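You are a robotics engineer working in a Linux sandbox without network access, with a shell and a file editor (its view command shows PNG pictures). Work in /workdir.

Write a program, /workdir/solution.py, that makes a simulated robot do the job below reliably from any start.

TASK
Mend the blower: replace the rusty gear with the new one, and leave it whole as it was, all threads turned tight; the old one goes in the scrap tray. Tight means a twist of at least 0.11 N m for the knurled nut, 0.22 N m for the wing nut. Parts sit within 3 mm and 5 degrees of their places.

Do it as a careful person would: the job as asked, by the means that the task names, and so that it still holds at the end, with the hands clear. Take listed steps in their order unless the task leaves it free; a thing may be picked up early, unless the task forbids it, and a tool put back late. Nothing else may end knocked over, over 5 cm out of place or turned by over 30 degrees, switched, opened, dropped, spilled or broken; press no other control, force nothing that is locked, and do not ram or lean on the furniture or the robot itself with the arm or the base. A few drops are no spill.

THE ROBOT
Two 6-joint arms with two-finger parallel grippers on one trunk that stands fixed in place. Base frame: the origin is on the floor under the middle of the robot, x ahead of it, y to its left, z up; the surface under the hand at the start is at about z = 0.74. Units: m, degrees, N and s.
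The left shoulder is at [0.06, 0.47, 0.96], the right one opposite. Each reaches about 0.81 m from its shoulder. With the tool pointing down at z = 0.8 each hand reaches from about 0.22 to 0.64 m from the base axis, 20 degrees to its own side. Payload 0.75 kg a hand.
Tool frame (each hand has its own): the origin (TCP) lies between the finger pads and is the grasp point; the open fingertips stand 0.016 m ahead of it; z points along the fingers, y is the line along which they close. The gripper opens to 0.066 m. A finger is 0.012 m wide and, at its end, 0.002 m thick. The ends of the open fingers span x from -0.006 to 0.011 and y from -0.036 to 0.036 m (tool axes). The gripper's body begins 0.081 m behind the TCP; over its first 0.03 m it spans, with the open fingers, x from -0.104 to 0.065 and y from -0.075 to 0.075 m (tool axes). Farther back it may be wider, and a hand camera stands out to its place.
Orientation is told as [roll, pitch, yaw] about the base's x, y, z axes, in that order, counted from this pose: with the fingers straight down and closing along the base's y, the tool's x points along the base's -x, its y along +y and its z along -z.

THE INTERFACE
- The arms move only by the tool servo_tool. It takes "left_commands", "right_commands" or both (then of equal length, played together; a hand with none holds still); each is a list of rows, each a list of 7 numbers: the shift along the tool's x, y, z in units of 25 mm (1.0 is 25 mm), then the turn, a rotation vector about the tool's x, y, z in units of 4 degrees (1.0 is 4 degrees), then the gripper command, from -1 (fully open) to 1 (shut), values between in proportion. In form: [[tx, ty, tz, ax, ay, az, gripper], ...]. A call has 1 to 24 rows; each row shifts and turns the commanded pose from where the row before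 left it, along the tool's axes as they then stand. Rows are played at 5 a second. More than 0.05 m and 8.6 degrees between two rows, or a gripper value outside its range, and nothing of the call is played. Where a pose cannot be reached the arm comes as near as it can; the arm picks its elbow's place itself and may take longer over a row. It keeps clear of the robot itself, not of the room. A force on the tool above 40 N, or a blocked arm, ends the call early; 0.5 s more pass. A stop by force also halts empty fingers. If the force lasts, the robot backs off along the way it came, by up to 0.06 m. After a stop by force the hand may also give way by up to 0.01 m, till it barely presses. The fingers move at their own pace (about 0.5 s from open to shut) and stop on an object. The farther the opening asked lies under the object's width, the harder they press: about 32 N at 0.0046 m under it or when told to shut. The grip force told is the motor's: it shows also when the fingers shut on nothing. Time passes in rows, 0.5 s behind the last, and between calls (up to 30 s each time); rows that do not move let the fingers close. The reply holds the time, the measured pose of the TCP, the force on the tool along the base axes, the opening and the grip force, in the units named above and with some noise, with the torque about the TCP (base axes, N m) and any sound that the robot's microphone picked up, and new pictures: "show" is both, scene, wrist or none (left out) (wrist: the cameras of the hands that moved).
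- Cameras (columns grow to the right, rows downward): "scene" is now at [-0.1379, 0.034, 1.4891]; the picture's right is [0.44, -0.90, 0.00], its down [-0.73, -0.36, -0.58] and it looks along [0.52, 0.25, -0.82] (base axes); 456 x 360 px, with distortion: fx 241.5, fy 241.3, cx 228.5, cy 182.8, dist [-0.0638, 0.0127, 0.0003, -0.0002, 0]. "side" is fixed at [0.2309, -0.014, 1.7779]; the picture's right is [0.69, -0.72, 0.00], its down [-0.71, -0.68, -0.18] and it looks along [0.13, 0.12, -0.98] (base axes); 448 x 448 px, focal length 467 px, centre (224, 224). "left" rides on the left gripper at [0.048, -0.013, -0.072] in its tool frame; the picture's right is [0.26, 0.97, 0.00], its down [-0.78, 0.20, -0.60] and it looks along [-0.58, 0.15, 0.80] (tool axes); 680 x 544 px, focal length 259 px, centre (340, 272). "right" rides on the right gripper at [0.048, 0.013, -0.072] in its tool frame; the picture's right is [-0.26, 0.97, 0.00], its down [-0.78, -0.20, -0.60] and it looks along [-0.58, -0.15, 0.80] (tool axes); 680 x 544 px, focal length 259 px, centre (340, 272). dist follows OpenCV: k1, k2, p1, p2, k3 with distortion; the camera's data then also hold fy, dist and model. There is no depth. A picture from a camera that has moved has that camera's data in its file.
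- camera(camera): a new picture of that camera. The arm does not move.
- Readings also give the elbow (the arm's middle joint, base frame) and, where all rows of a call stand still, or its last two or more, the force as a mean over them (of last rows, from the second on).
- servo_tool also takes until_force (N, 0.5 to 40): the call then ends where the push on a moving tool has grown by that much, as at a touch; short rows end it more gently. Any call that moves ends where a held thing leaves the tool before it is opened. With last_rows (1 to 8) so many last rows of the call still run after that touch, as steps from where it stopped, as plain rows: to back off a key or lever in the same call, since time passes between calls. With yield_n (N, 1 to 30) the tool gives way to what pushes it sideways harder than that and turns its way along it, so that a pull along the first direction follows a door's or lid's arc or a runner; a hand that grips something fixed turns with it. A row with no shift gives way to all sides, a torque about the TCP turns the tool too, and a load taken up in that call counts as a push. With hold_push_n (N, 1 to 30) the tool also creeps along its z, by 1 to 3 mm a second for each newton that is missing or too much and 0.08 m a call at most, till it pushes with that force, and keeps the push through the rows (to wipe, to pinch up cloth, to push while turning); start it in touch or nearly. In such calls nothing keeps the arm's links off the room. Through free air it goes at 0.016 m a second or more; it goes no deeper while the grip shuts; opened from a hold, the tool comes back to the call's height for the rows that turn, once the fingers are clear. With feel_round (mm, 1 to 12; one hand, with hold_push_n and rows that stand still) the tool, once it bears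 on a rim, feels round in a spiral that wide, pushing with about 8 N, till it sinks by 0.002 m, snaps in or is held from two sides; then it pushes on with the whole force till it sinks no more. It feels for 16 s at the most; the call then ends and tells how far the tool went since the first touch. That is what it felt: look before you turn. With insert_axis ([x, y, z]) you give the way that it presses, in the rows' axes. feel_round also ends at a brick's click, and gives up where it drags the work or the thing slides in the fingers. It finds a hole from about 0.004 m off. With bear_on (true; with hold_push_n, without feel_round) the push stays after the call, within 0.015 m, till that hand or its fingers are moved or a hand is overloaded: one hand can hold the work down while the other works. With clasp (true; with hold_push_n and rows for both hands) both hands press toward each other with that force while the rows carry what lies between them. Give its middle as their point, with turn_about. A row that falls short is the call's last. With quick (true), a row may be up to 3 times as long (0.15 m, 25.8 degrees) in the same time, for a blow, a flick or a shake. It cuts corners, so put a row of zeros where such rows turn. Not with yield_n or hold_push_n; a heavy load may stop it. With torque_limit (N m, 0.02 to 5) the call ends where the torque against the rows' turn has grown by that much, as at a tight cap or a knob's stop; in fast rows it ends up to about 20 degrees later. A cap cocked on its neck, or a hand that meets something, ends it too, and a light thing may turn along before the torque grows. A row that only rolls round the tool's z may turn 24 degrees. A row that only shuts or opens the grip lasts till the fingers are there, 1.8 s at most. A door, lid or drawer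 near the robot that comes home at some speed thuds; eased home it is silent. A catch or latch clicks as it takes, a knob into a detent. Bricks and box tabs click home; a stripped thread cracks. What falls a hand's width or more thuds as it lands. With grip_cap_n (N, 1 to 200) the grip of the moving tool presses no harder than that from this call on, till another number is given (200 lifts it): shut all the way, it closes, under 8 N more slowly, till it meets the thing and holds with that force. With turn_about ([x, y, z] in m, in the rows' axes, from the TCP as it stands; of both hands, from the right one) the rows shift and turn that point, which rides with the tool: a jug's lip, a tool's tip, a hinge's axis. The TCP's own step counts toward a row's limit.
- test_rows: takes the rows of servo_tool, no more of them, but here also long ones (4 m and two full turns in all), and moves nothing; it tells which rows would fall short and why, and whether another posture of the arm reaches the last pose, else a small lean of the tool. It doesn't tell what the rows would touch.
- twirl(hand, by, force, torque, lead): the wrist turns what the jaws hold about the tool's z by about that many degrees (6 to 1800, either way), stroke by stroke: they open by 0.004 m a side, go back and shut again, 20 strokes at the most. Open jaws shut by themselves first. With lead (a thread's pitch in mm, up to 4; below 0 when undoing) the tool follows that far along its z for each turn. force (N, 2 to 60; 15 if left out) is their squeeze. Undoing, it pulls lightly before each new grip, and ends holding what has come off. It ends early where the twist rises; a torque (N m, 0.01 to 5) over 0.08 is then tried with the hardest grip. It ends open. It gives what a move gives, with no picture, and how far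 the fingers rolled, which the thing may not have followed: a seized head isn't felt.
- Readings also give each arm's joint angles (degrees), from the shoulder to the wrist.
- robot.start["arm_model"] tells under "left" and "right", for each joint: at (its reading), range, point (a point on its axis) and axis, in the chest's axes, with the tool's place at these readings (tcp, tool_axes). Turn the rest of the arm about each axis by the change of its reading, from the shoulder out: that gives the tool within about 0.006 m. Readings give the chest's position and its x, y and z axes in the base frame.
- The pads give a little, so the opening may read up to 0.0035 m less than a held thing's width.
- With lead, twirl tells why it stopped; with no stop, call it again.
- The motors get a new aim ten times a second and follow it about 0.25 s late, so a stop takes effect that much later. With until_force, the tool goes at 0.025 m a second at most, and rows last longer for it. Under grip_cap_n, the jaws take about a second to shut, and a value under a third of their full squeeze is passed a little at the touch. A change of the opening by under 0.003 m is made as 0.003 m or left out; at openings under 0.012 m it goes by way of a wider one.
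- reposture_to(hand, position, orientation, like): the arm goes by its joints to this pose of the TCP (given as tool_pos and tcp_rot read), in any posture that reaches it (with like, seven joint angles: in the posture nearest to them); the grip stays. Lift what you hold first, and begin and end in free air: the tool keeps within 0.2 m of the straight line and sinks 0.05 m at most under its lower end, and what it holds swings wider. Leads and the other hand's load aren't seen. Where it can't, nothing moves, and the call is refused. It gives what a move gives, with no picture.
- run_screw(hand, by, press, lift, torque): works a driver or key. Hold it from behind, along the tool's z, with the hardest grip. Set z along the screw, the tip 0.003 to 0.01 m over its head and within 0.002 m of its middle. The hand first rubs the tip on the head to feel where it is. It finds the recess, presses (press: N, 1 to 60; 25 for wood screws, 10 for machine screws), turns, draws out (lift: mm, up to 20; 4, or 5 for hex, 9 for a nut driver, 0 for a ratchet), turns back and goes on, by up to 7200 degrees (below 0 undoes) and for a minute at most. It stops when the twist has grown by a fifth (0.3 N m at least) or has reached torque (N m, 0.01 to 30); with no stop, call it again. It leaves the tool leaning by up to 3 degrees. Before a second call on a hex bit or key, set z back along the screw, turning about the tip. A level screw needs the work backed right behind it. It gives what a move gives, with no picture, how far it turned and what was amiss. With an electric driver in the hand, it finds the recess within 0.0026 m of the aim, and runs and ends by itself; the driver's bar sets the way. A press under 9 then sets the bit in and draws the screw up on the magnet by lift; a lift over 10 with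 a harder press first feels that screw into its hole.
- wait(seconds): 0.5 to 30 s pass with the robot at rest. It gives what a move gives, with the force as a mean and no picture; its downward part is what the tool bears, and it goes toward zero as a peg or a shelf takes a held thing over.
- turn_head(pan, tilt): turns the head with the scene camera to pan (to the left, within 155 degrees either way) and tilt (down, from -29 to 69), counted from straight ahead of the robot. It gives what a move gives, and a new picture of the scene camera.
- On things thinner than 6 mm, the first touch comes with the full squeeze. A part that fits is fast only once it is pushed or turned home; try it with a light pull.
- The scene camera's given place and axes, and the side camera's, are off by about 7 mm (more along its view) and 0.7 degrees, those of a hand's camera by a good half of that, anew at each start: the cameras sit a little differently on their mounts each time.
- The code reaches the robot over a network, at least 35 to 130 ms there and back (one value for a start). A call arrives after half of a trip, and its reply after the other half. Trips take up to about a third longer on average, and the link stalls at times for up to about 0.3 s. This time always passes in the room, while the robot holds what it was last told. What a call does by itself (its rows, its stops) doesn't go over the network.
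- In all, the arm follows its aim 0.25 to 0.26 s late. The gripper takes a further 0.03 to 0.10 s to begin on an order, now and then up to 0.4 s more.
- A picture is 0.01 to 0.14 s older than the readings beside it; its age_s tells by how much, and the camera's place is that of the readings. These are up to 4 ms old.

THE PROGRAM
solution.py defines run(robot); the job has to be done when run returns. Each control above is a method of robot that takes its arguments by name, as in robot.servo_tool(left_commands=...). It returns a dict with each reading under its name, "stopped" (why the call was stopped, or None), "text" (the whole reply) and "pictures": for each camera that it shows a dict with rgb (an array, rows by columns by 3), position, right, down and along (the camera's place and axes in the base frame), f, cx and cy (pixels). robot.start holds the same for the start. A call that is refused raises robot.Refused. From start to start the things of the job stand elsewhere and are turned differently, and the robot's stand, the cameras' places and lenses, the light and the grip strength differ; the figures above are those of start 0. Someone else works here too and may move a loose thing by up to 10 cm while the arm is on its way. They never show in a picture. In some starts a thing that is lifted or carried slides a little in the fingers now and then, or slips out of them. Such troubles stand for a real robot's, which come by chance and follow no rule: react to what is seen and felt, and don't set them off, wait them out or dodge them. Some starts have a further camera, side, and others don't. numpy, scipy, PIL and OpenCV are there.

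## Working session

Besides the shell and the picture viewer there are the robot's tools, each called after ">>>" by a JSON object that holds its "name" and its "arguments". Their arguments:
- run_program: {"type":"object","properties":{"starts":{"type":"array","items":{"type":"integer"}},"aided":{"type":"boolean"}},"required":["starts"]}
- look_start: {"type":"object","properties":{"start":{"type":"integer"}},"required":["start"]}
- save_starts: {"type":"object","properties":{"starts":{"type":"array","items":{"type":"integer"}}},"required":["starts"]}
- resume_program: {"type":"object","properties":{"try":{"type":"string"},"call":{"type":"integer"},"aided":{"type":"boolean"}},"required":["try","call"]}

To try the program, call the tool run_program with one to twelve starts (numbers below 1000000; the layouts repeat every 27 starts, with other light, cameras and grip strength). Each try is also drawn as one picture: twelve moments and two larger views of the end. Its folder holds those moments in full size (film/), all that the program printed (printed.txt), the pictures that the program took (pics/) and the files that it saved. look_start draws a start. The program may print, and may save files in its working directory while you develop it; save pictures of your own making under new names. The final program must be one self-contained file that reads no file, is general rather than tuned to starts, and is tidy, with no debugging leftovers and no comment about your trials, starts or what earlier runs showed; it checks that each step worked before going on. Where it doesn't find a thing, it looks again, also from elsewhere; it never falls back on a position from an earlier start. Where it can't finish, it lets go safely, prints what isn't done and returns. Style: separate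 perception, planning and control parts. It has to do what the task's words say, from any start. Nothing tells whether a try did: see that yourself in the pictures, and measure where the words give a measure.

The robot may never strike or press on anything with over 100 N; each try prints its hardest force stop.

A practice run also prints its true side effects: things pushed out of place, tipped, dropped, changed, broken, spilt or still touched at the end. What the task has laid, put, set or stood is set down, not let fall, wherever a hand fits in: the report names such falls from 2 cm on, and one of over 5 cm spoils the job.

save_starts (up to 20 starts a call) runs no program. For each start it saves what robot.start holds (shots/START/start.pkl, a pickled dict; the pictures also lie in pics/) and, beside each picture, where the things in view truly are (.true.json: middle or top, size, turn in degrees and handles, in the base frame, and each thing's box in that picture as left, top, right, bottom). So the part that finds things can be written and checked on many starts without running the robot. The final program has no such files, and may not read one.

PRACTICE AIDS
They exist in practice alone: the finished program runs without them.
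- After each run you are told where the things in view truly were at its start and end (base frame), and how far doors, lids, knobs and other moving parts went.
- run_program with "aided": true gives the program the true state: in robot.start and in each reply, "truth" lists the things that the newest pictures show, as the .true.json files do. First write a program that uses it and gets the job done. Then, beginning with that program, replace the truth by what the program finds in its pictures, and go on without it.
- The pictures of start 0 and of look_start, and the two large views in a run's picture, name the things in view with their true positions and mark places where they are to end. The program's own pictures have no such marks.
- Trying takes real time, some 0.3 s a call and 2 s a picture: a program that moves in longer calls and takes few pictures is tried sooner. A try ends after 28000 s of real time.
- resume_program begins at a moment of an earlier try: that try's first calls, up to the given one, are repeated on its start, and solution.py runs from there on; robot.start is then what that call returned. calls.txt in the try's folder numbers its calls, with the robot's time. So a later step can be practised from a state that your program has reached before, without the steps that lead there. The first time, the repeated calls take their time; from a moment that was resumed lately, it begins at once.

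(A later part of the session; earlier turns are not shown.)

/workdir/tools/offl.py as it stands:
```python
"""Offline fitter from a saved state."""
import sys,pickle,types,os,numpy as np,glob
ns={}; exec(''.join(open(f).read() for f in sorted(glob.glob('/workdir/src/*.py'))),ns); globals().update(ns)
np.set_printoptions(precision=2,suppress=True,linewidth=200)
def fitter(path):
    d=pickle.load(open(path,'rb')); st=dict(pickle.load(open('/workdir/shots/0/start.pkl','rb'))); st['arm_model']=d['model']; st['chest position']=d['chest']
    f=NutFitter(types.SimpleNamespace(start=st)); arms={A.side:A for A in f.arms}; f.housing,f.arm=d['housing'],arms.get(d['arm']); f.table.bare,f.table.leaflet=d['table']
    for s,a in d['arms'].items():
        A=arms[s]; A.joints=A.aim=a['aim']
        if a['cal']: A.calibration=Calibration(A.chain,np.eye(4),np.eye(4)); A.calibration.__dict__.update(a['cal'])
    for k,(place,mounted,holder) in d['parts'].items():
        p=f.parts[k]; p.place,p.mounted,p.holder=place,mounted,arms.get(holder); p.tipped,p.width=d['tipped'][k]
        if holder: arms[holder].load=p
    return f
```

```bash
cd /workdir && cat src/35_world* src/50_control*
```

```text
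# How high on a part's axis the tool's origin goes, the opening that holds it, and the opening to come with.
Grip = namedtuple('Grip', 'z width gap')

# A place at which a fallen part can be pinched: a point in it, the line along which the jaws close, and the opening.
Hold = namedtuple('Hold', 'point line width')


class Part:
    """A thing of the job. Its place is in the tool's frame while held, in the housing's while mounted,
    and else in the base frame; None until it has been seen. Its gates are the heights at which it meets a
    pin on its way down to its seat, and it looks the same after a turn by its period (0: by any angle).
    A nut has the twist (N m) that counts as tight, and the angle by which it has been unwound.
    A part is tipped while it may lie in another way than upright; its rests are the turns that lead to such ways."""

    def __init__(self, name, shape, grip=None, seat=None, gates=(), period=0, teeth=0, tight=0.0, rests=(), holds=()):
        self.name, self.shapes, self.grip, self.seat, self.gates = name, [shape(False), shape(True)], grip, seat, gates
        self.period, self.teeth, self.tight, self.rests, self.holds = period, teeth, tight, [(0, 0, 0), *rests], holds
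        self.place, self.mounted, self.holder, self.tipped = seat, seat is not None, None, False
        self.unwound, self.width = 0.0, 0.0
        self.radius = np.linalg.norm(self.shape.corners[:, :2], axis=1).max()
        self.middle = (self.shape.corners.min(axis=0) + self.shape.corners.max(axis=0)) / 2

    @property
    def shape(self):
        return self.shapes[int(self.tipped)]

    def frame(self, calibration):
        """Its pose in the base frame."""
        if self.holder:
            return self.holder.tool @ self.place
        return calibration.housing @ self.place if self.mounted else self.place

    def resting(self, rotation):
        """Its pose, so turned, on level ground with its middle over the origin."""
        return pose((*-(rotation @ self.middle)[:2], -(self.shape.corners @ rotation[2]).min()), rotation)

    def lying(self, point, step):
        """For each way in which it may rest, its poses at a point of the ground, at turns so far apart."""
        for rest in self.rests if self.tipped else self.rests[:1]:
            period = 360 if rest[0] % 180 or rest[1] else self.period if self.period > 90 else 1
            yield [upright(*point, yaw) @ self.resting(turn(rest))
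                   for yaw in range(0, period, step * (1 if self.period >= 180 and not self.tight else 2))]


def job_parts():
    along_x, along_y, along_z = np.eye(3)
    gear = dict(grip=Grip(38, 15, 30), seat=upright(GEAR_X, 0, 52), gates=[PIN_TOP], teeth=36,
                rests=[(16, 0, 0), (105, 0, 0), (127, 0, 0), (180, 0, 0)],
                holds=[Hold((0, 0, 27), along_y, 15), Hold((0, 0, 4), along_y, 56.5)])
    parts = {
        'knurl': Part('knurled nut', knurled_nut_shape, Grip(19, 28.7, 52), upright(POST_X, 0, 131), [POST_TOP],
                      tight=0.11, rests=[(90, 0, 0), (180, 0, 0)], holds=[Hold((0, 0, 8.5), along_y, 29)]),
        'crank': Part('crank', crank_shape, Grip(18, 31.4, 42), upright(POST_X, 0, HUB_TOP, -90), [POST_TOP, SQUARE_TOP],
                      360, rests=[(87, 0, 0), (-87, 0, 0), (0, 206, 0)],
                      holds=[Hold((0, 0, 7), along_y, 31.4), Hold((35, 0, 4), along_y, 15), Hold((35, 0, 4), along_z, 7.8),
                             Hold((CRANK_LENGTH, 0, 42), along_x, 22), Hold((CRANK_LENGTH, 0, 42), along_y, 22)]),
        'bridge': Part('gear bridge', bridge_shape, Grip(17.3, 37.4, 54), upright(BRIDGE_X, 0, 86),
                       [POST_TOP, SQUARE_TOP, HUB_TOP, STUD_TOP, PIN_TOP], 360,
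                       rests=[(90, 0, 0), (0, 16, 0), (0, -16, 0)],
                       holds=[Hold((x, 0, 4), line, width) for x in (0, -20, 20, -45, 45)
                              for line, width in ((along_y, 37.4), (along_z, 8))]),
        'wheel': Part('crank wheel', wheel_shape, Grip(62, 23.4, 40), upright(POST_X, 0, 62), [POST_TOP], 90, 40,
                      rests=[(14, 0, 0), (108, 0, 0), (180, 0, 0)],
                      holds=[Hold((0, 0, 50), along_y, 23.4), Hold((0, 0, 32), along_y, 23.4)]),
        'rusty': Part('rusty gear', partial(gear_shape, 'rust'), **gear),
        'new': Part('new gear', partial(gear_shape, 'brass'), **gear),
        'tray': Part('scrap tray', tray_shape, period=180),
    }
    for key, x in zip(('inner', 'outer'), STUD_XS):
        parts[key] = Part(f'{key} wing nut', wing_nut_shape, Grip(19.5, 16.7, 30), upright(x, 0, 94), [STUD_TOP], 180,
                          tight=0.22, rests=[(16, 0, 0), (101, 0, 0), (114, 0, 0)],
                          holds=[Hold((0, 0, 8), along_y, 16.7), Hold((0, 0, 18.5), along_x, 44)])
    parts['new'].place, parts['new'].mounted = None, False
    return parts


class View:
    """A hand camera's picture, with the poses (in the camera's frame) at which things should appear."""

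    def __init__(self, arm, picture, parts):
        self.arm, self.picture, self.parts = arm, picture, parts
        self.joints, self.opening, self.calibration = arm.joints, arm.opening, arm.calibration

    @property
    def tool(self):
        return inverse(self.calibration.mount)

    @property
    def base(self):
        return self.tool @ inverse(self.calibration.tool(self.joints))

    @property
    def housing(self):
        return self.base @ self.calibration.housing

    def carrier(self, part):
        return self.tool if part.holder else self.housing if part.mounted else self.base

    def carried(self):
        fingers = [(FINGER_SCREENS[side], self.tool @ pose((0, side * self.opening / 2, 0))) for side in (-1, 1)]
        return fingers + [(part.shape, self.tool @ part.place) for part in self.parts if part.holder is self.arm]

    def around(self, but=None):
        """Everything that is known, but for one part."""
        resting = [(part.shape, self.carrier(part) @ part.place) for part in self.parts
                   if not part.holder and part.place is not None]
        return [(shape, frame) for shape, frame in [(HOUSING, self.housing)] + resting + self.carried()
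                if but is None or shape is not but.shape]

    def sight_fingers(self):
        """Learns how the camera sits on the gripper."""
        told = inverse(self.calibration.told_mount)
        _, guess = best_match(self.picture, [(finger_outline(self.opening, 0.35), np.eye(4))], [], [told],
                              lattice((12, 12, 14), 1), 70)
        fit = fit_shape(self.picture, finger_outline(self.opening), guess, spread(4, 0.3),
                        [(BACKDROP, np.eye(4))], centre=told)
        if fit.support > 0.85:
            self.calibration.saw_fingers(fit)
        return fit.support > 0.85

    def fit_housing(self, doubt):
        expected, covariance = self.calibration.expect_housing(self.joints, doubt)
        riders = [(part.shape, part.place) for part in self.parts if part.mounted]
        guess, error = expected, math.sqrt(np.trace(covariance[:3, :3]))
        if error > 8:
            swing, reach = (48, (130, 130, 0)) if doubt > 30 else (16, (60, 60, 24))
            _, guess = best_match(self.picture, [(HOUSING, np.eye(4))] + riders, self.carried(),
                                  [expected @ upright(0, 0, 0, yaw) for yaw in range(-swing, swing + 1, 4)],
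                                  lattice(reach, 3) @ expected[:3, :3].T)
        spans = (8, 6, 4, 3, 2.5, 2) if error > 2 else (4, 2.5, 2)
        return fit_shape(self.picture, HOUSING, guess, np.linalg.inv(4 * covariance), self.carried(), riders,
                         spans, expected)

    def sight_housing(self):
        """Learns from the housing's edges where it and the camera are, allowing that it may have been moved."""
        self.calibration.moved_to(self.joints)
        best, best_doubt = None, None
        for doubt in (0.1, 3, 15, 50):
            fit = self.fit_housing(doubt)
            if best is None or fit.support > best.support + 0.06:
                best, best_doubt = fit, doubt
            if best.support > 0.76:
                break
        if best.support > 0.62:
            self.calibration.saw_housing(self.joints, best, best_doubt)
        return best.support > 0.62

    def fit_part(self, part, guess, prior):
        overhangs = part.holder is not None or part.mounted and part.period == 360
        others = self.around(part) + [(BACKDROP, np.eye(4))] * overhangs
        phases = np.array([0, -120, 120]) / part.teeth if part.teeth else [0]
        return max((fit_shape(self.picture, part.shape, guess @ upright(0, 0, 0, phase), prior, others, spans=(5, 3, 2, 2))
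                    for phase in phases), key=lambda fit: fit.length)

    def match(self, part, frames, shifts):
        return best_match(self.picture, [(part.shape, np.eye(4))], self.around(part), frames, shifts)

    def best_fit(self, part, guesses, shift, angle):
        """Fits a part from each guess, with shift and angle as the errors to expect; a change of tilt counts against a fit.
        If the best one is good, the part takes its place. Gives the share of the edges that were found then, and else 0."""
        before = inverse(self.carrier(part) @ part.place)
        fit = max((self.fit_part(part, guess, spread(shift, angle, guess)) for guess in guesses),
                  key=lambda fit: fit.length * fit.support * math.exp(-tilt_of(before @ fit.pose) / 40))
        colour = self.match(part, [fit.pose], np.zeros((1, 3)))[0]
        if fit.length < 25 or min(fit.support, colour) < 0.25 or fit.support + colour < 0.85:
            return 0.0
        part.place = inverse(self.carrier(part)) @ fit.pose
        if part.period == 90 and not part.holder:
            pitch = 360 / part.teeth
            part.place = part.place @ upright(0, 0, 0, pitch * round(square_angle(self.picture, fit.pose) / pitch))
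        return fit.support

    def guesses(self, part, reach, turns):
        """Where a part should appear, and where its colours match best within reach and at the turns (in its own axes)."""
        guesses = [self.carrier(part) @ part.place]
        if any(reach) or len(turns) > 1:
            pivot = pose((0, 0, part.grip.z - 10)) if part.grip else np.eye(4)
            frames = [guesses[0] @ pivot @ pose(rotation=turn(vector)) @ inverse(pivot) for vector in turns]
            matched = self.match(part, frames, lattice(reach, max(1.0, max(reach) / 16)) @ guesses[0][:3, :3].T)[1]
            guesses += [matched @ pose(slide) for slide in lattice((reach[0] * (part.period == 360), 0, 0), 4)]
        return guesses

    def sight(self, part, shift, angle, reach=(0, 0, 0), turns=((0, 0, 0),)):
        return self.best_fit(part, self.guesses(part, reach, turns), shift, angle)

    def sight_held(self, part):
        """Learns how a part sits in the fingers, also after it has slid or swung."""
        place, pads, usual = part.place, pose((3, 0, 12)), 0.5 if part.teeth else 0.7
        if self.sight(part, 1.5, 2.5) > usual:
            return True
        part.place = place
        guesses = [self.tool @ pads @ pose((slide, 0, 0), turn((0, angle, 0))) @ inverse(pads) @ place
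                   for angle in range(-28, 29, 4) for slide in (0, -4, 4)]
        spins = [(0, 0, angle) for angle in range(-40, 41, 5) if part.period == 180]
        guesses += self.guesses(part, (8, 8, 8), [place[1, :3] * angle for angle in range(-60, 61, 5)] + spins)
        if self.best_fit(part, guesses, 1.5, 2.5) > usual - 0.25:
            return True
        part.place = place
        return False

    def sight_loose(self, part, reach=14):
        turns = [(0, 0, angle) for angle in (range(-12, 13, 3) if part.period > 90 else [0])]
        found = self.sight(part, (2, 2, 2.5), (0.6, 0.6, 4), (reach, reach, 4), turns)
        if found:
            part.place = upright(*part.place[:3, 3], yaw_of(part.place))
        return found

    def search(self, part, centre, reach, allowed):
        """Looks all over the ground round a place, where that is allowed (a test on points). The part takes the
        best match's place if that is good."""
        base, centre = self.base, np.r_[centre[:2], TABLE_TOP]
        points = centre + lattice((reach, reach, 0), np.clip(part.radius / 7, 3, 5))
        points[:, 2] = ground(points, self.calibration.housing)
        points = points[allowed(points)]
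        if not len(points):
            return False
        self.picture.blank(self.around(part), 0.25 * part.tipped)
        breadth, height = np.median(np.ptp(part.shape.corners, axis=0)) + 25, inverse(base)[2, 3] - TABLE_TOP - HOUSING_TOP
        self.picture.blank_wide(int(self.picture.focal[0] * breadth / height))
        score, frame = best_match(self.picture, [(part.shape, np.eye(4))], [],
                                  [base @ frame for frames in part.lying(centre, 15) for frame in frames],
                                  (points - centre) @ base[:3, :3].T, 30)
        self.picture.unblank()
        if score > 0.3:
            part.place = inverse(base) @ frame
        return score > 0.3


def ground(points, housing):
    """The height of what lies under points: the blower's housing or the table."""
    return TABLE_TOP + HOUSING_TOP * (np.linalg.norm(points[..., :2] - housing[:2, 3], axis=-1) < 103)


class Recogniser:
    """Makes out from two views how a tipped part lies. A match is a score with a pose in the base frame."""

    def __init__(self, views, part):
        self.part, self.views = part, [(view, view.base) for view in views]
        for view in views:
            view.picture.blank(view.around(part), 0.25)

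    def match(self, frame, shifts):
        scores = np.zeros(len(shifts))
        for view, base in self.views:
            sample = stencil(view.picture, [(self.part.shape, base @ frame)], view.carried(), 26)
            scores += stencil_scores(view.picture, *sample, shifts @ base[:3, :3].T) / len(self.views)
        return scores.max(), pose(frame[:3, 3] + shifts[scores.argmax()], frame[:3, :3])

    def rough_matches(self, point):
        """The best match for each way of resting, and the best one that is turned well away from it."""
        reach = 28 if self.part.period == 360 else 18
        shifts = np.vstack([lattice((reach, reach, 0), reach / 6) + UP * height for height in (0, 9, 18)])
        for frames in self.part.lying(point, 10):
            matches = sorted((self.match(frame, shifts) for frame in frames), key=lambda match: -match[0])
            yield matches[0]
            yield from [match for match in matches if abs(difference(match[1], matches[0][1])[5]) > 60][:1]

    def tumble(self, match):
        """Turns the part this way and that while its colours match better."""
        middle, shifts = pose(self.part.middle), lattice((3, 3, 3), 1.5)
        for angle in (14, 10, 6):
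            for axis in np.eye(6)[3:]:
                frames = [nudged(match[1] @ middle, axis * sense * angle) @ inverse(middle) for sense in (-1, 1)]
< truncated lines 266-277 >
            frame = inverse(base) @ fits[-1].pose
            covariance = both.T @ np.linalg.inv(fits[-1].information + 0.3 * prior) @ both + np.eye(6)
        support, length, holes = np.mean([(fit.support, fit.length, fit.holes) for fit in fits[2:]], axis=0)
        colour = self.match(frame, lattice((1, 1, 1), 1))[0]
        return support * math.sqrt(length) * colour * (1 + holes), frame, min(support, colour) > 0.3

    def recognise(self, point):
        """If the part is made out near this point of the ground, it takes that place; if it stands, it is not tipped."""
        matches = list(self.rough_matches(point))
        least = 0.6 * max(score for score, _ in matches)
        matches = [self.match(frame, lattice((3, 3, 4.5), 1.5)) for score, frame in matches if score >= least]
        fits = [self.fit(frame) for match in matches for _, frame in (match, self.tumble(match))]
        _, frame, good = max(fits, key=lambda fit: fit[0], default=(0, None, False))
        if not good:
            return False
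        self.part.tipped = tilt_of(frame) > 10 or frame[2, 3] > TABLE_TOP + 6
        self.part.place = frame if self.part.tipped else upright(*frame[:3, 3], yaw_of(frame))
        return True


def spot(picture, bodies, period, step, known=()):
    """A rough pose on the table of these bodies, from the head camera, apart from known ones; None if not seen."""
    camera = inverse(picture.told)
    picture.blank([(shape, camera @ frame) for shape, frame in known])
    frames = [camera @ upright(420, 0, TABLE_TOP, yaw) for yaw in range(0, period or 1, 12)]
    score, frame = best_match(picture, bodies, [], frames, lattice((250, 650, 0), step) @ camera[:3, :3].T)
    return picture.told @ frame if score > 0.3 else None


class TableMap:
    """Where the table has been seen to be bare, and where the standing leaflet covers it."""

    STEP, CORNER = 10.0, np.array([150.0, -800.0])

    def __init__(self):
        self.bare, self.leaflet = np.zeros((2, 70, 161), bool)
        self.points = at_height(np.argwhere(~self.bare) * self.STEP + self.CORNER, TABLE_TOP)

    def update(self, view):
        ahead = apply(view.base, self.points)
        pixels = view.picture.project(ahead)
        seen = (ahead[:, 2] > 20) & view.picture.inside(pixels, 3) & (pixels[:, 1] < 0.75 * len(view.picture.rgb))
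        seen[seen] = np.isinf(cast(view.around(), np.zeros(3), unit(ahead[seen]))[0])
        seen = cv2.erode(seen.reshape(self.bare.shape).astype(np.uint8), np.ones((3, 3))) > 0
        for cells, material, least in ((self.bare, 'table', 0.25), (self.leaflet, 'paper', 0.6)):
            likeness = view.picture.shows(MATERIAL[material], ahead).reshape(cells.shape).astype(np.float32)
            cells[seen] = cv2.medianBlur(likeness, 3)[seen] > least

    def leaflet_points(self):
        return np.vstack([self.points[self.leaflet.ravel()] + UP * height for height in (80, 160)])

    def cells(self, points):
        index = ((points[..., :2] - self.CORNER) / self.STEP).round().astype(int)
        return tuple(np.moveaxis(np.clip(index, 0, np.array(self.bare.shape) - 1), -1, 0))

    def surrounds(self, points, radius):
        """Whether points lie on the bare table, or in a gap of it that is within this radius."""
        beyond = distance_transform_edt(~self.bare) * self.STEP > radius
        return distance_transform_edt(~beyond)[self.cells(points)] * self.STEP > radius - self.STEP

    def room(self, obstacles):
        """For each cell, the distance to the nearest obstacle point or unknown ground."""
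        free = np.pad(self.bare[1:-1, 1:-1], 1)
        free[self.cells(obstacles)] = False
        return distance_transform_edt(free) * self.STEP


# ======================================================================================
# Control
# ======================================================================================

class Trouble(Exception):
    """A step did not work."""


class Arm:
    """One arm. Poses given to it are true poses of the tool; it makes up for offsets and joint friction."""

    def __init__(self, robot, side):
        self.robot, self.side, self.chain = robot, side, Chain(robot.start, side)
        self.calibration, self.load, self.gap, self.aim_known = None, None, FULL_OPENING, False
        self.senses, self.home = np.zeros(6), tool_at(self.chain.shoulder * (0, 1, 0) + (330, 0, 1070), 0)
        self.read(robot.start)
        self.aim = self.joints

    def read(self, reply):
        def reading(name):
            return np.asarray(reply[f'{self.side}_{name}'], float)

        rotation = Rotation.from_euler('xyz', reading('tcp_rot'), degrees=True).as_matrix() @ TOOL_DOWN
        self.told = pose(reading('tool_pos') * 1000, rotation)
        self.joints = self.chain.solve(self.told, reading('joint angles')[Chain.JOINTS])
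        self.force, self.torque = reading('wrist_force'), reading('wrist_torque')
        self.opening, self.reply = 1000 * float(reading('opening')), reply
        frame, slopes = self.chain.motion(self.joints)
        wrist = apply(frame, self.chain.wrist)
        self.moments = (np.degrees(slopes[:3]).T + np.cross(slopes[3:].T, wrist - frame[:3, 3]))[:3] @ self.force / 1000
        self.reach = norm((wrist - self.chain.shoulder)[:2]) / 1000

    @property
    def push(self):
        """The downward push of the tool in newtons, beyond the friction of a sinking shoulder."""
        return -(self.moments[1] + 0.6) / self.reach - 1.5

    @property
    def pull(self):
        """The upward pull, beyond the friction of a rising shoulder."""
        return (self.moments[1] - 1.1) / self.reach - 3.2

    @property
    def tool(self):
        return self.calibration.tool(self.joints)

    @property
    def tip(self):
        """The point that is steered, as a pose in the tool's frame: the foot of the load, if there is one."""
        return pose(self.load.place[:3, 3]) if self.load else np.eye(4)

    @property
    def swivel(self):
        return -self.chain.roll_sign * self.joints[5]

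    @property
    def stop(self):
        """Why the last call was stopped; empty if it was not."""
        return self.reply['stopped'] or ''

    def heading_for(self, point, swivel):
        """The heading of the tool over a point at which the wrist is rolled so far."""
        heading = self.chain.bearing(point)
        return heading + swivel + self.chain.roll_sign * self.joints_for(tool_at(point, heading))[5]

    def joints_for(self, tool):
        joints = self.calibration.joints_for(tool, self.chain.guess(tool))
        joints[5] = wrap(joints[5])
        return joints

    def leads(self, joints, senses):
        """How far the aim of each joint has to lead it for it to turn in these senses (-1 to 1)."""
        reach = norm((apply(self.chain.forward(joints), self.chain.wrist) - self.chain.shoulder)[:2]) / 1000
        forward = np.array([0.14, 0.35 - 1.3 * reach, 0.1, 0.1, 0.3, 0.15])
        backward = np.array([-0.15, -0.45 - 4.0 * reach, -0.75, -0.1, -0.2, -0.2])
        return (forward + backward) / 2 + senses * (forward - backward) / 2

    def reposture(self, told):
        """Goes through free air to a pose as the readings tell it, by a call that makes the commanded pose known."""
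        angles = Rotation.from_matrix(told[:3, :3] @ TOOL_DOWN).as_euler('xyz', degrees=True)
        like = np.insert(self.chain.solve(told, self.joints * (1, 1, 1, 1, 1, told is not self.home)), 2, 0)
        self.read(self.robot.reposture_to(hand=self.side, position=(told[:3, 3] / 1000).tolist(),
                                          orientation=angles.tolist(), like=like.tolist()))
        self.aim, self.aim_known = self.chain.solve(told, self.joints), not self.stop

    def play(self, aims, **options):
        """Plays one row for each aim (six joint angles). False if the robot stopped short."""
        for first in range(0, len(aims), 24):
            rows, last = [], self.chain.forward(self.aim)
            for aim in aims[first:first + 24]:
                following = self.chain.forward(aim)
                step, last = inverse(last) @ following, following
                rows.append([*(step[:3, 3] / 25), *(turn_vector(step) / 4), 1 - 2 * self.gap / FULL_OPENING])
            self.read(self.robot.servo_tool(**{f'{self.side}_commands': np.array(rows).tolist()}, **options))
            if self.stop or 'out of reach' in self.reply['text']:
                self.aim, self.aim_known = self.joints, False
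                return False
            self.aim = aims[first:first + 24][-1]
        return True

    def ramp(self, first, aim, shift=30.0, angle=7.5):
        """Aims that lead from the first to this one, with the tool on a straight line."""
        change = aim - first
        start, *_, end = frames = [self.chain.forward(first + share * change) for share in np.linspace(0, 1, 7)]
        swing = 6 * max(norm(difference(*pair)[3:]) for pair in zip(frames, frames[1:]))
        count = max(1, math.ceil(max(norm(end[:3, 3] - start[:3, 3]) / shift, swing / angle)))
        aims = []
        for share in np.arange(1, count) / count:
            guess = first + share * change
            position = start[:3, 3] + share * (end[:3, 3] - start[:3, 3])
            aims.append(self.chain.solve(pose(position, self.chain.forward(guess)[:3, :3]), guess))
        return aims + [aim]

    def step(self, target):
        """One short move toward the target. Sideways errors are taken up by the stiff joints alone."""
        frame, slopes = self.chain.motion(self.joints, self.tip)
        error = difference(self.chain.forward(self.joints_for(target)) @ self.tip, frame)
        outward = unit(np.r_[(frame[:3, 3] - self.chain.shoulder)[:2], 0])
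        error[:3] -= 0.3 * (error[:3] @ outward) * outward
        wanted = np.zeros(6)
        wanted[2] = np.linalg.solve(slopes, error * (0, 0, 1, 0, 0, 0))[2] * np.clip((self.joints[2] - 40) / 15, 0, 1)
        wanted[[0, 1, 4]] = np.linalg.solve(slopes[:3, [0, 1, 4]], error[:3] - slopes[:3, 2] * wanted[2])
        wanted *= min(1.0, 8 / max(np.abs(wanted).max(), 1e-9))
        wanted[5] = (error[5] - slopes[5] @ wanted) / slopes[5, 5]
        lead = self.aim - self.joints
        turning = np.abs(wanted) > (0.03, 0.12, 0.25, np.inf, np.inf, 0.3)
        senses = np.where(turning, np.sign(wanted), self.senses)
        edge = self.leads(self.joints, senses * (0.6, 0.75, 0.7, 0, 0, 1))
        jumps = turning & ((senses != self.senses) | (np.arange(6) == 0)) & (senses * (edge - lead) > 0)
        if jumps[1]:
            lead[4] = self.leads(self.joints, -0.7 * senses[1])[4]
        lead[jumps], self.senses = edge[jumps], senses
        wanted[5] *= turning[5]
        start, pan = self.joints + lead, self.joints[0]
        done = self.play((self.ramp(self.aim, start) if jumps[1] else []) + self.ramp(start, start + wanted, 8, 6))
        if not self.aim_known and abs(self.joints[0] - pan) > 0.1:
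            self.aim = np.r_[self.joints[0] + self.leads(self.joints, np.sign(self.joints[0] - pan))[0], self.aim[1:]]
        return done

    def miss(self, target):
        return difference(target @ self.tip, self.tool @ self.tip)

    def travel(self, target, shift=30.0):
        """Moves on a straight line, by so many millimetres a row; it ends within a few of the target."""
        goal = self.joints_for(self.chain.reachable(target, self.tip))
        if (goal < self.chain.limits[:, 0] - 2).any() or (goal > self.chain.limits[:, 1] + 2).any():
            raise Trouble(f'the {self.side} arm cannot reach where it should go')
        self.senses = np.where(np.abs(goal - self.joints) > 0.4, np.sign(goal - self.joints), 0)
        start = self.joints + self.leads(self.joints, self.senses)
        if not self.play(self.ramp(self.aim, start) + self.ramp(start, goal + self.leads(goal, self.senses), shift)):
            raise Trouble(f'the {self.side} arm was stopped on its way')

    def rise(self, height, shift=10.0):
        self.travel(raised(self.tool, height), shift)

    def settle(self, target, tolerance, slack=1.0):
        """Steps until the tool is within tolerance of the target sideways, and within slack in height."""
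        for _ in range(8):
            miss = self.miss(target)
            if norm(miss[:2]) < tolerance and abs(miss[2]) < slack and abs(miss[5]) < 1.5 * tolerance:
                return True
            if self.push > 12:
                break
            self.step(target if abs(miss[2]) > slack / 2 else raised(target, -miss[2]))
        return False

    def lower(self, target, beyond=0.0, force=5.0, stride=2.5):
        """Sinks to the target in ever shorter steps, and so far beyond it. False if something bears the tool before."""
        for _ in range(50):
            height = -self.miss(target)[2]
            if height < 0.7 - beyond:
                return True
            if not self.step(raised(target, max(height - max(0.45 * height, stride), -beyond))):
                return False
            if self.push > force * (1 if height + self.miss(target)[2] < 0.5 else 2):
                return False
        return False

    def lift(self, height, force=5.0, stride=2.5):
        """Rises in short steps. False if something holds the tool back."""
        target = raised(self.tool, height)
        for _ in range(30):
            left = self.miss(target)[2]
            if left < 1.5:
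                return True
            if not self.step(raised(target, min(0.0, stride - left))):
                return False
            if self.pull > force and left - self.miss(target)[2] < 0.5:
                return False
        return False

    def ease(self, push=None):
        """Takes the strain off the joints, or leaves only a downward push of so many newtons."""
        self.senses = np.zeros(6)
        lead = self.leads(self.joints, self.senses)
        if push is not None:
            sinking = self.leads(self.joints, np.array([0, 1, 0, 0, 0, 0]))
            lead[1:3] = sinking[1:3] + push * self.reach * np.array([0.21, 0.05])
        self.play(self.ramp(self.aim, self.joints + lead))

    def feel_round(self):
        """Circles under a light push until a load that bears on a rim slips in, and pushes it on."""
        self.ease(2)
        self.play([self.aim] * 2, hold_push_n=2, feel_round=3)
        self.aim, self.aim_known = self.joints, False
        self.ease()

    def spin(self, swivel, rate=24.0, **options):
        """Rolls the wrist alone, by so many degrees a row. False if it was stopped."""
        change = np.r_[np.zeros(5), -self.chain.roll_sign * swivel - self.aim[5]]
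        count = max(1, math.ceil(abs(change[5]) / rate + 1e-6))
        return self.play([self.aim + change * row / count for row in range(1, count + 1)], **options)

    def grip(self, gap):
        self.gap = float(np.clip(gap, 0, FULL_OPENING))
        self.play([self.aim] * 2)
```

```bash
cd /workdir && cat src/15_parts* && cat tools/shot.py tools/sub.py tools/mk.sh
```

```text
# The blower's measures, in the frame of its housing: on the table under its middle, with x along its row of pins.
TABLE_TOP = 740.0
POST_X, GEAR_X, FAN_X, STUD_XS, BRIDGE_X = -40.0, 0.5, 39.5, (-86.0, 70.0), -8.0
CRANK_LENGTH = 78.5
HANDLE_TOP, POST_TOP, SQUARE_TOP, HUB_TOP, STUD_TOP, PIN_TOP = 178.0, 140.2, 129.6, 118.0, 104.0, 93.0
HOUSING_TOP, WHEEL_HEIGHT, THREAD_PITCH, THREAD_LENGTH = 50.0, 67.6, 1.25, 6 * 360


def finger_outline(opening, length=1.0):
    """The tapering ends of both fingers in the tool's frame; length is the share of the taper to model."""
    shape = Shape()
    for side in (-1, 1):
        mirror, apart = np.array([1, side, 1]), np.array([0, opening / 2, 0])
        tip = (at_height(rectangle(-2.0, 7.9, 0.0, 1.9), FINGERTIP) + apart) * mirror
        root = (np.array([[-19.7, 4.8, -35], [18.4, 5.9, -35], [18.4, 23.4, -35], [-19.7, 23.4, -35]]) + apart) * mirror
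        root = tip + (root - tip) * length
        rest = [(x, y, z) for x, z in ((24, -38), (24, -64), (-30, -64), (-21, -38)) for y in (5, 28)]
        shape.solid(np.vstack([tip, root]), 'finger')
        shape.solid(np.vstack([root, (rest + apart) * mirror]), 'unknown')
        shape.loop(tip, 1.0)
        for start, end in zip(tip[::2], root[::2]):
            shape.line(start, start + 0.8 * (end - start), 1.0)
    return shape


def finger_screen(side):
    """What one finger hides, with a small margin, from its inner face outward."""
    shape, mirror = Shape(), np.array([1, side, 1])
    waist = [(-21, 4.3, -35), (19, 5.2, -35), (19.5, 24.5, -35), (-21, 24.5, -35)]
    root = [(x, y, z) for x, z in ((24, -45), (24, -56), (19.5, -62), (19.5, -80), (-30, -60), (-30, -80))
            for y in (5.5, 27)]
    shape.solid(np.vstack([at_height(rectangle(-2.4, 8.3, -0.2, 2.2), FINGERTIP + 0.3), waist]) * mirror, 'unknown')
    shape.solid(np.vstack([waist, root]) * mirror, 'unknown')
    return shape


def housing_shape():
    shape = Shape()
    shape.lathe([(97, 0), (101, 4), (101, 22), (106, 22), (106, 28), (101, 28), (101, 46), (97, 50)], 'green')
    for centre in ring(88, 8, start=22):
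        shape.prism(ring(4.6, 6, centre, 30), 50, 53, 'bolt')
    shape.prism(rectangle(-35, 35, -72, -48), 50, 50.3, 'label')
    shape.solid([(x, 60 + y, 26 + z) for x in (40, 146) for y, z in ring(25, 12)], 'green')
    for x in STUD_XS:
        shape.lathe([(8, 50), (8, 86)], 'iron', (x, 0))
    for x, top in [(POST_X, POST_TOP), (GEAR_X, PIN_TOP), (FAN_X, PIN_TOP)] + [(x, STUD_TOP) for x in STUD_XS]:
        shape.lathe([(4, 50), (4, top - 1), (3, top)], 'mirror', (x, 0), False)
        shape.hole(3, top, (x, 0), 'steel')
    shape.lathe([(8.5, 50), (8.5, 62)], 'unknown', (POST_X, 0), False)
    shape.lathe([(14, 52), (14, 60)], 'unknown', (FAN_X, 0), False)
    return shape


def gear_shape(material, tipped):
    """Like the other parts' shapes, it stands on z = 0, and has the edges of its underside only if it may be tipped."""
    shape = Shape()
    shape.cog(36, 0, 8, material, tipped)
    shape.lathe([(12, 8), (12, 18)], 'unknown', edges=False)
    shape.lathe([(7.8, 18), (7.8, 33)], material)
    shape.hole(4.3, 33)
    return shape


def wheel_shape(tipped):
    shape = Shape()
    shape.cog(40, 0, 8, 'iron', tipped)
    shape.lathe([(12, 8), (12, 56)], 'iron')
    shape.prism(rectangle(-7.85, 7.85, -7.85, 7.85), 56, WHEEL_HEIGHT, 'steel')
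    shape.hole(4.7, WHEEL_HEIGHT)
    return shape


def bridge_shape(tipped):
    shape = Shape()
    shape.prism(rectangle(-92, 92, -19, 19), 0, 8, 'green')
    for x in (POST_X, GEAR_X, FAN_X, *STUD_XS):
        for z in (8, 0.05)[:1 + tipped]:
            shape.hole(12.55 if x == POST_X else 4.55, z, (x - BRIDGE_X, 0))
    return shape


def wing_nut_shape(tipped):
    shape, sides = Shape(), 'steel' if tipped else 'mirror'
    shape.lathe([(9.4, 0), (7.85, 11.7)], sides)
    shape.hole(7.85, 11.7, material='steel')
    shape.hole(4.35, 11.7)
    ear = np.array([(7.5, 11.2), (13, 22.6), (17.7, 24.2), (21.8, 21.5), (22.4, 16.4), (17.8, 8), (8, 2)])
    for side in (-1, 1):
        faces = np.array([[(side * x, y, z) for x, z in ear] for y in (-1.8, 1.8)])
        shape.solid(faces.reshape(-1, 3), sides)
        shape.solid(faces[:, :5].reshape(-1, 3) * (1, 0.97, 1) + (0, 0, 0.1), 'steel')
        for face in faces:
            for start, end in zip(face, face[1:]):
                shape.line(start, end)
    return shape


def crank_shape(tipped):
    shape = Shape()
    shape.prism(rectangle(-15.8, 15.8, -15.8, 15.8), 0, 11.6, 'iron')
    for z in (11.5, -0.05)[:1 + tipped]:
        shape.prism(rectangle(-8.9, 8.9, -8.9, 8.9), z, z + 0.15, 'hole')
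    shape.prism(rectangle(15.8, 88, -7.5, 7.5), 0, 7.8, 'iron')
    shape.lathe([(7.8, 8), (11.5, 38), (10.5, 54), (6, 58)], 'handle', (CRANK_LENGTH, 0))
    return shape


def knurled_nut_shape(tipped):
    shape = Shape()
    foot = [(11.7, 0), (11.7, 3), (14.4, 3)] if tipped else [(13.6, 0)]
    shape.lathe(foot + [(15, 3.4), (15, 13), (13.3, 17)], 'brass')
    if tipped:
        shape.hole(4.3, 0.05)
    return shape


def tray_shape(_):
    shape = Shape()
    shape.prism(rectangle(-70, 70, -50, 50), 0, TRAY_FLOOR, 'red')
    for wall in ((-70, -67, -50, 50), (67, 70, -50, 50), (-70, 70, -50, -47), (-70, 70, 47, 50)):
        shape.prism(rectangle(*wall), TRAY_FLOOR, 28, 'red', edges=False)
    shape.loop(at_height(rectangle(-70, 70, -50, 50), 28), 2.5)
    return shape


def backdrop_shape():
    """A screen of no known colour in the camera's frame, for things that show against something other than the table."""
    shape = Shape()
    shape.prism(rectangle(-600, 600, -600, 600), 200, 210, 'hole', edges=False)
    return shape


FINGERTIP, FULL_OPENING, TRAY_FLOOR = 16.0, 66.0, 4.0
FINGER_SCREENS = {side: finger_screen(side) for side in (-1, 1)}
HOUSING, BACKDROP = housing_shape(), backdrop_shape()
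"""Offline views from the pictures of a clean run."""
from offl import *
import json
def picture(run, n):
    f = glob.glob(f'/workdir/runs/{run}/pics/{n:03d}_*t.png')[0]; d = json.load(open(f[:-3] + 'json')); d['rgb'] = cv2.imread(f)[..., ::-1]
    return Picture(d)
LEFT = np.eye(4); LEFT[:3, :3] = Rotation.from_matrix(np.array([[0.26, 0.97, 0], [-0.78, 0.20, -0.60], [-0.58, 0.15, 0.80]]).T).as_matrix(); LEFT[:3, 3] = (48, -13, -72)
class Shot(View):
    tool = base = housing = None
    def __init__(s, run, n, housing, opening, mounted, tool=None, near=None):
        s.picture, s.opening, s.arm = picture(run, n), opening, 'arm'; s.P = P = job_parts(); s.parts = list(P.values())
        for k, p in P.items():
            p.mounted = k in mounted; p.place = p.seat if p.mounted else None
        s.tool = inverse(LEFT) if tool is None else tool
        if tool is None:
            _, g = best_match(s.picture, [(finger_outline(opening, 0.35), np.eye(4))], [], [s.tool], lattice((12, 12, 14), 1), 70)
            fit = fit_shape(s.picture, finger_outline(opening), g, spread(4, 0.3), [(BACKDROP, np.eye(4))], centre=s.tool); s.tool = fit.pose; s.fsup = fit.support
        riders = [(p.shape, p.place) for p in s.parts if p.mounted]
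        e = inverse(s.picture.told) @ housing
        if near is None:
            fr = [nudged(np.eye(4), np.r_[0, 0, 0, a, b, 0]) @ e @ upright(0, 0, 0, y) for y in range(-6, 7, 3) for a in (-3, 0, 3) for b in (-3, 0, 3)]
            _, g = best_match(s.picture, [(HOUSING, np.eye(4))] + riders, s.carried(), fr, lattice((24, 24, 15), 3) @ e[:3, :3].T)
        else:
            g = inverse(s.picture.told) @ near.picture.told @ near.housing
        for _ in range(2): fit = fit_shape(s.picture, HOUSING, g, spread(8, 3), s.carried(), riders, (8, 6, 4, 3, 2.5, 2)); g = fit.pose
        s.housing, s.hsup = fit.pose, fit.support; s.base = s.housing @ inverse(housing)
def housing_at(x, y, yaw):
    return upright(x, y, 740, yaw)
def sub(p, a, b, n=1):
    p='/workdir/src/'+p.removesuffix('.py')+'.py' if '/' not in p else p
    s=open(p).read(); assert s.count(a)>=1, (p,a)
    if n==1: assert s.count(a)==1,(p,a,s.count(a))
    open(p,'w').write(s.replace(a,b))
def between(p, a, b, new):
    p='/workdir/src/'+p.removesuffix('.py')+'.py' if '/' not in p else p
    s=open(p).read(); i=s.index(a); j=s.index(b,i+1) if b else len(s)
    open(p,'w').write(s[:i]+new+s[j:])
#!/bin/bash
cd /workdir; cat src/*.py "$@" > solution.py; python -c "import ast;ast.parse(open('solution.py').read())"; wc -l solution.py
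```

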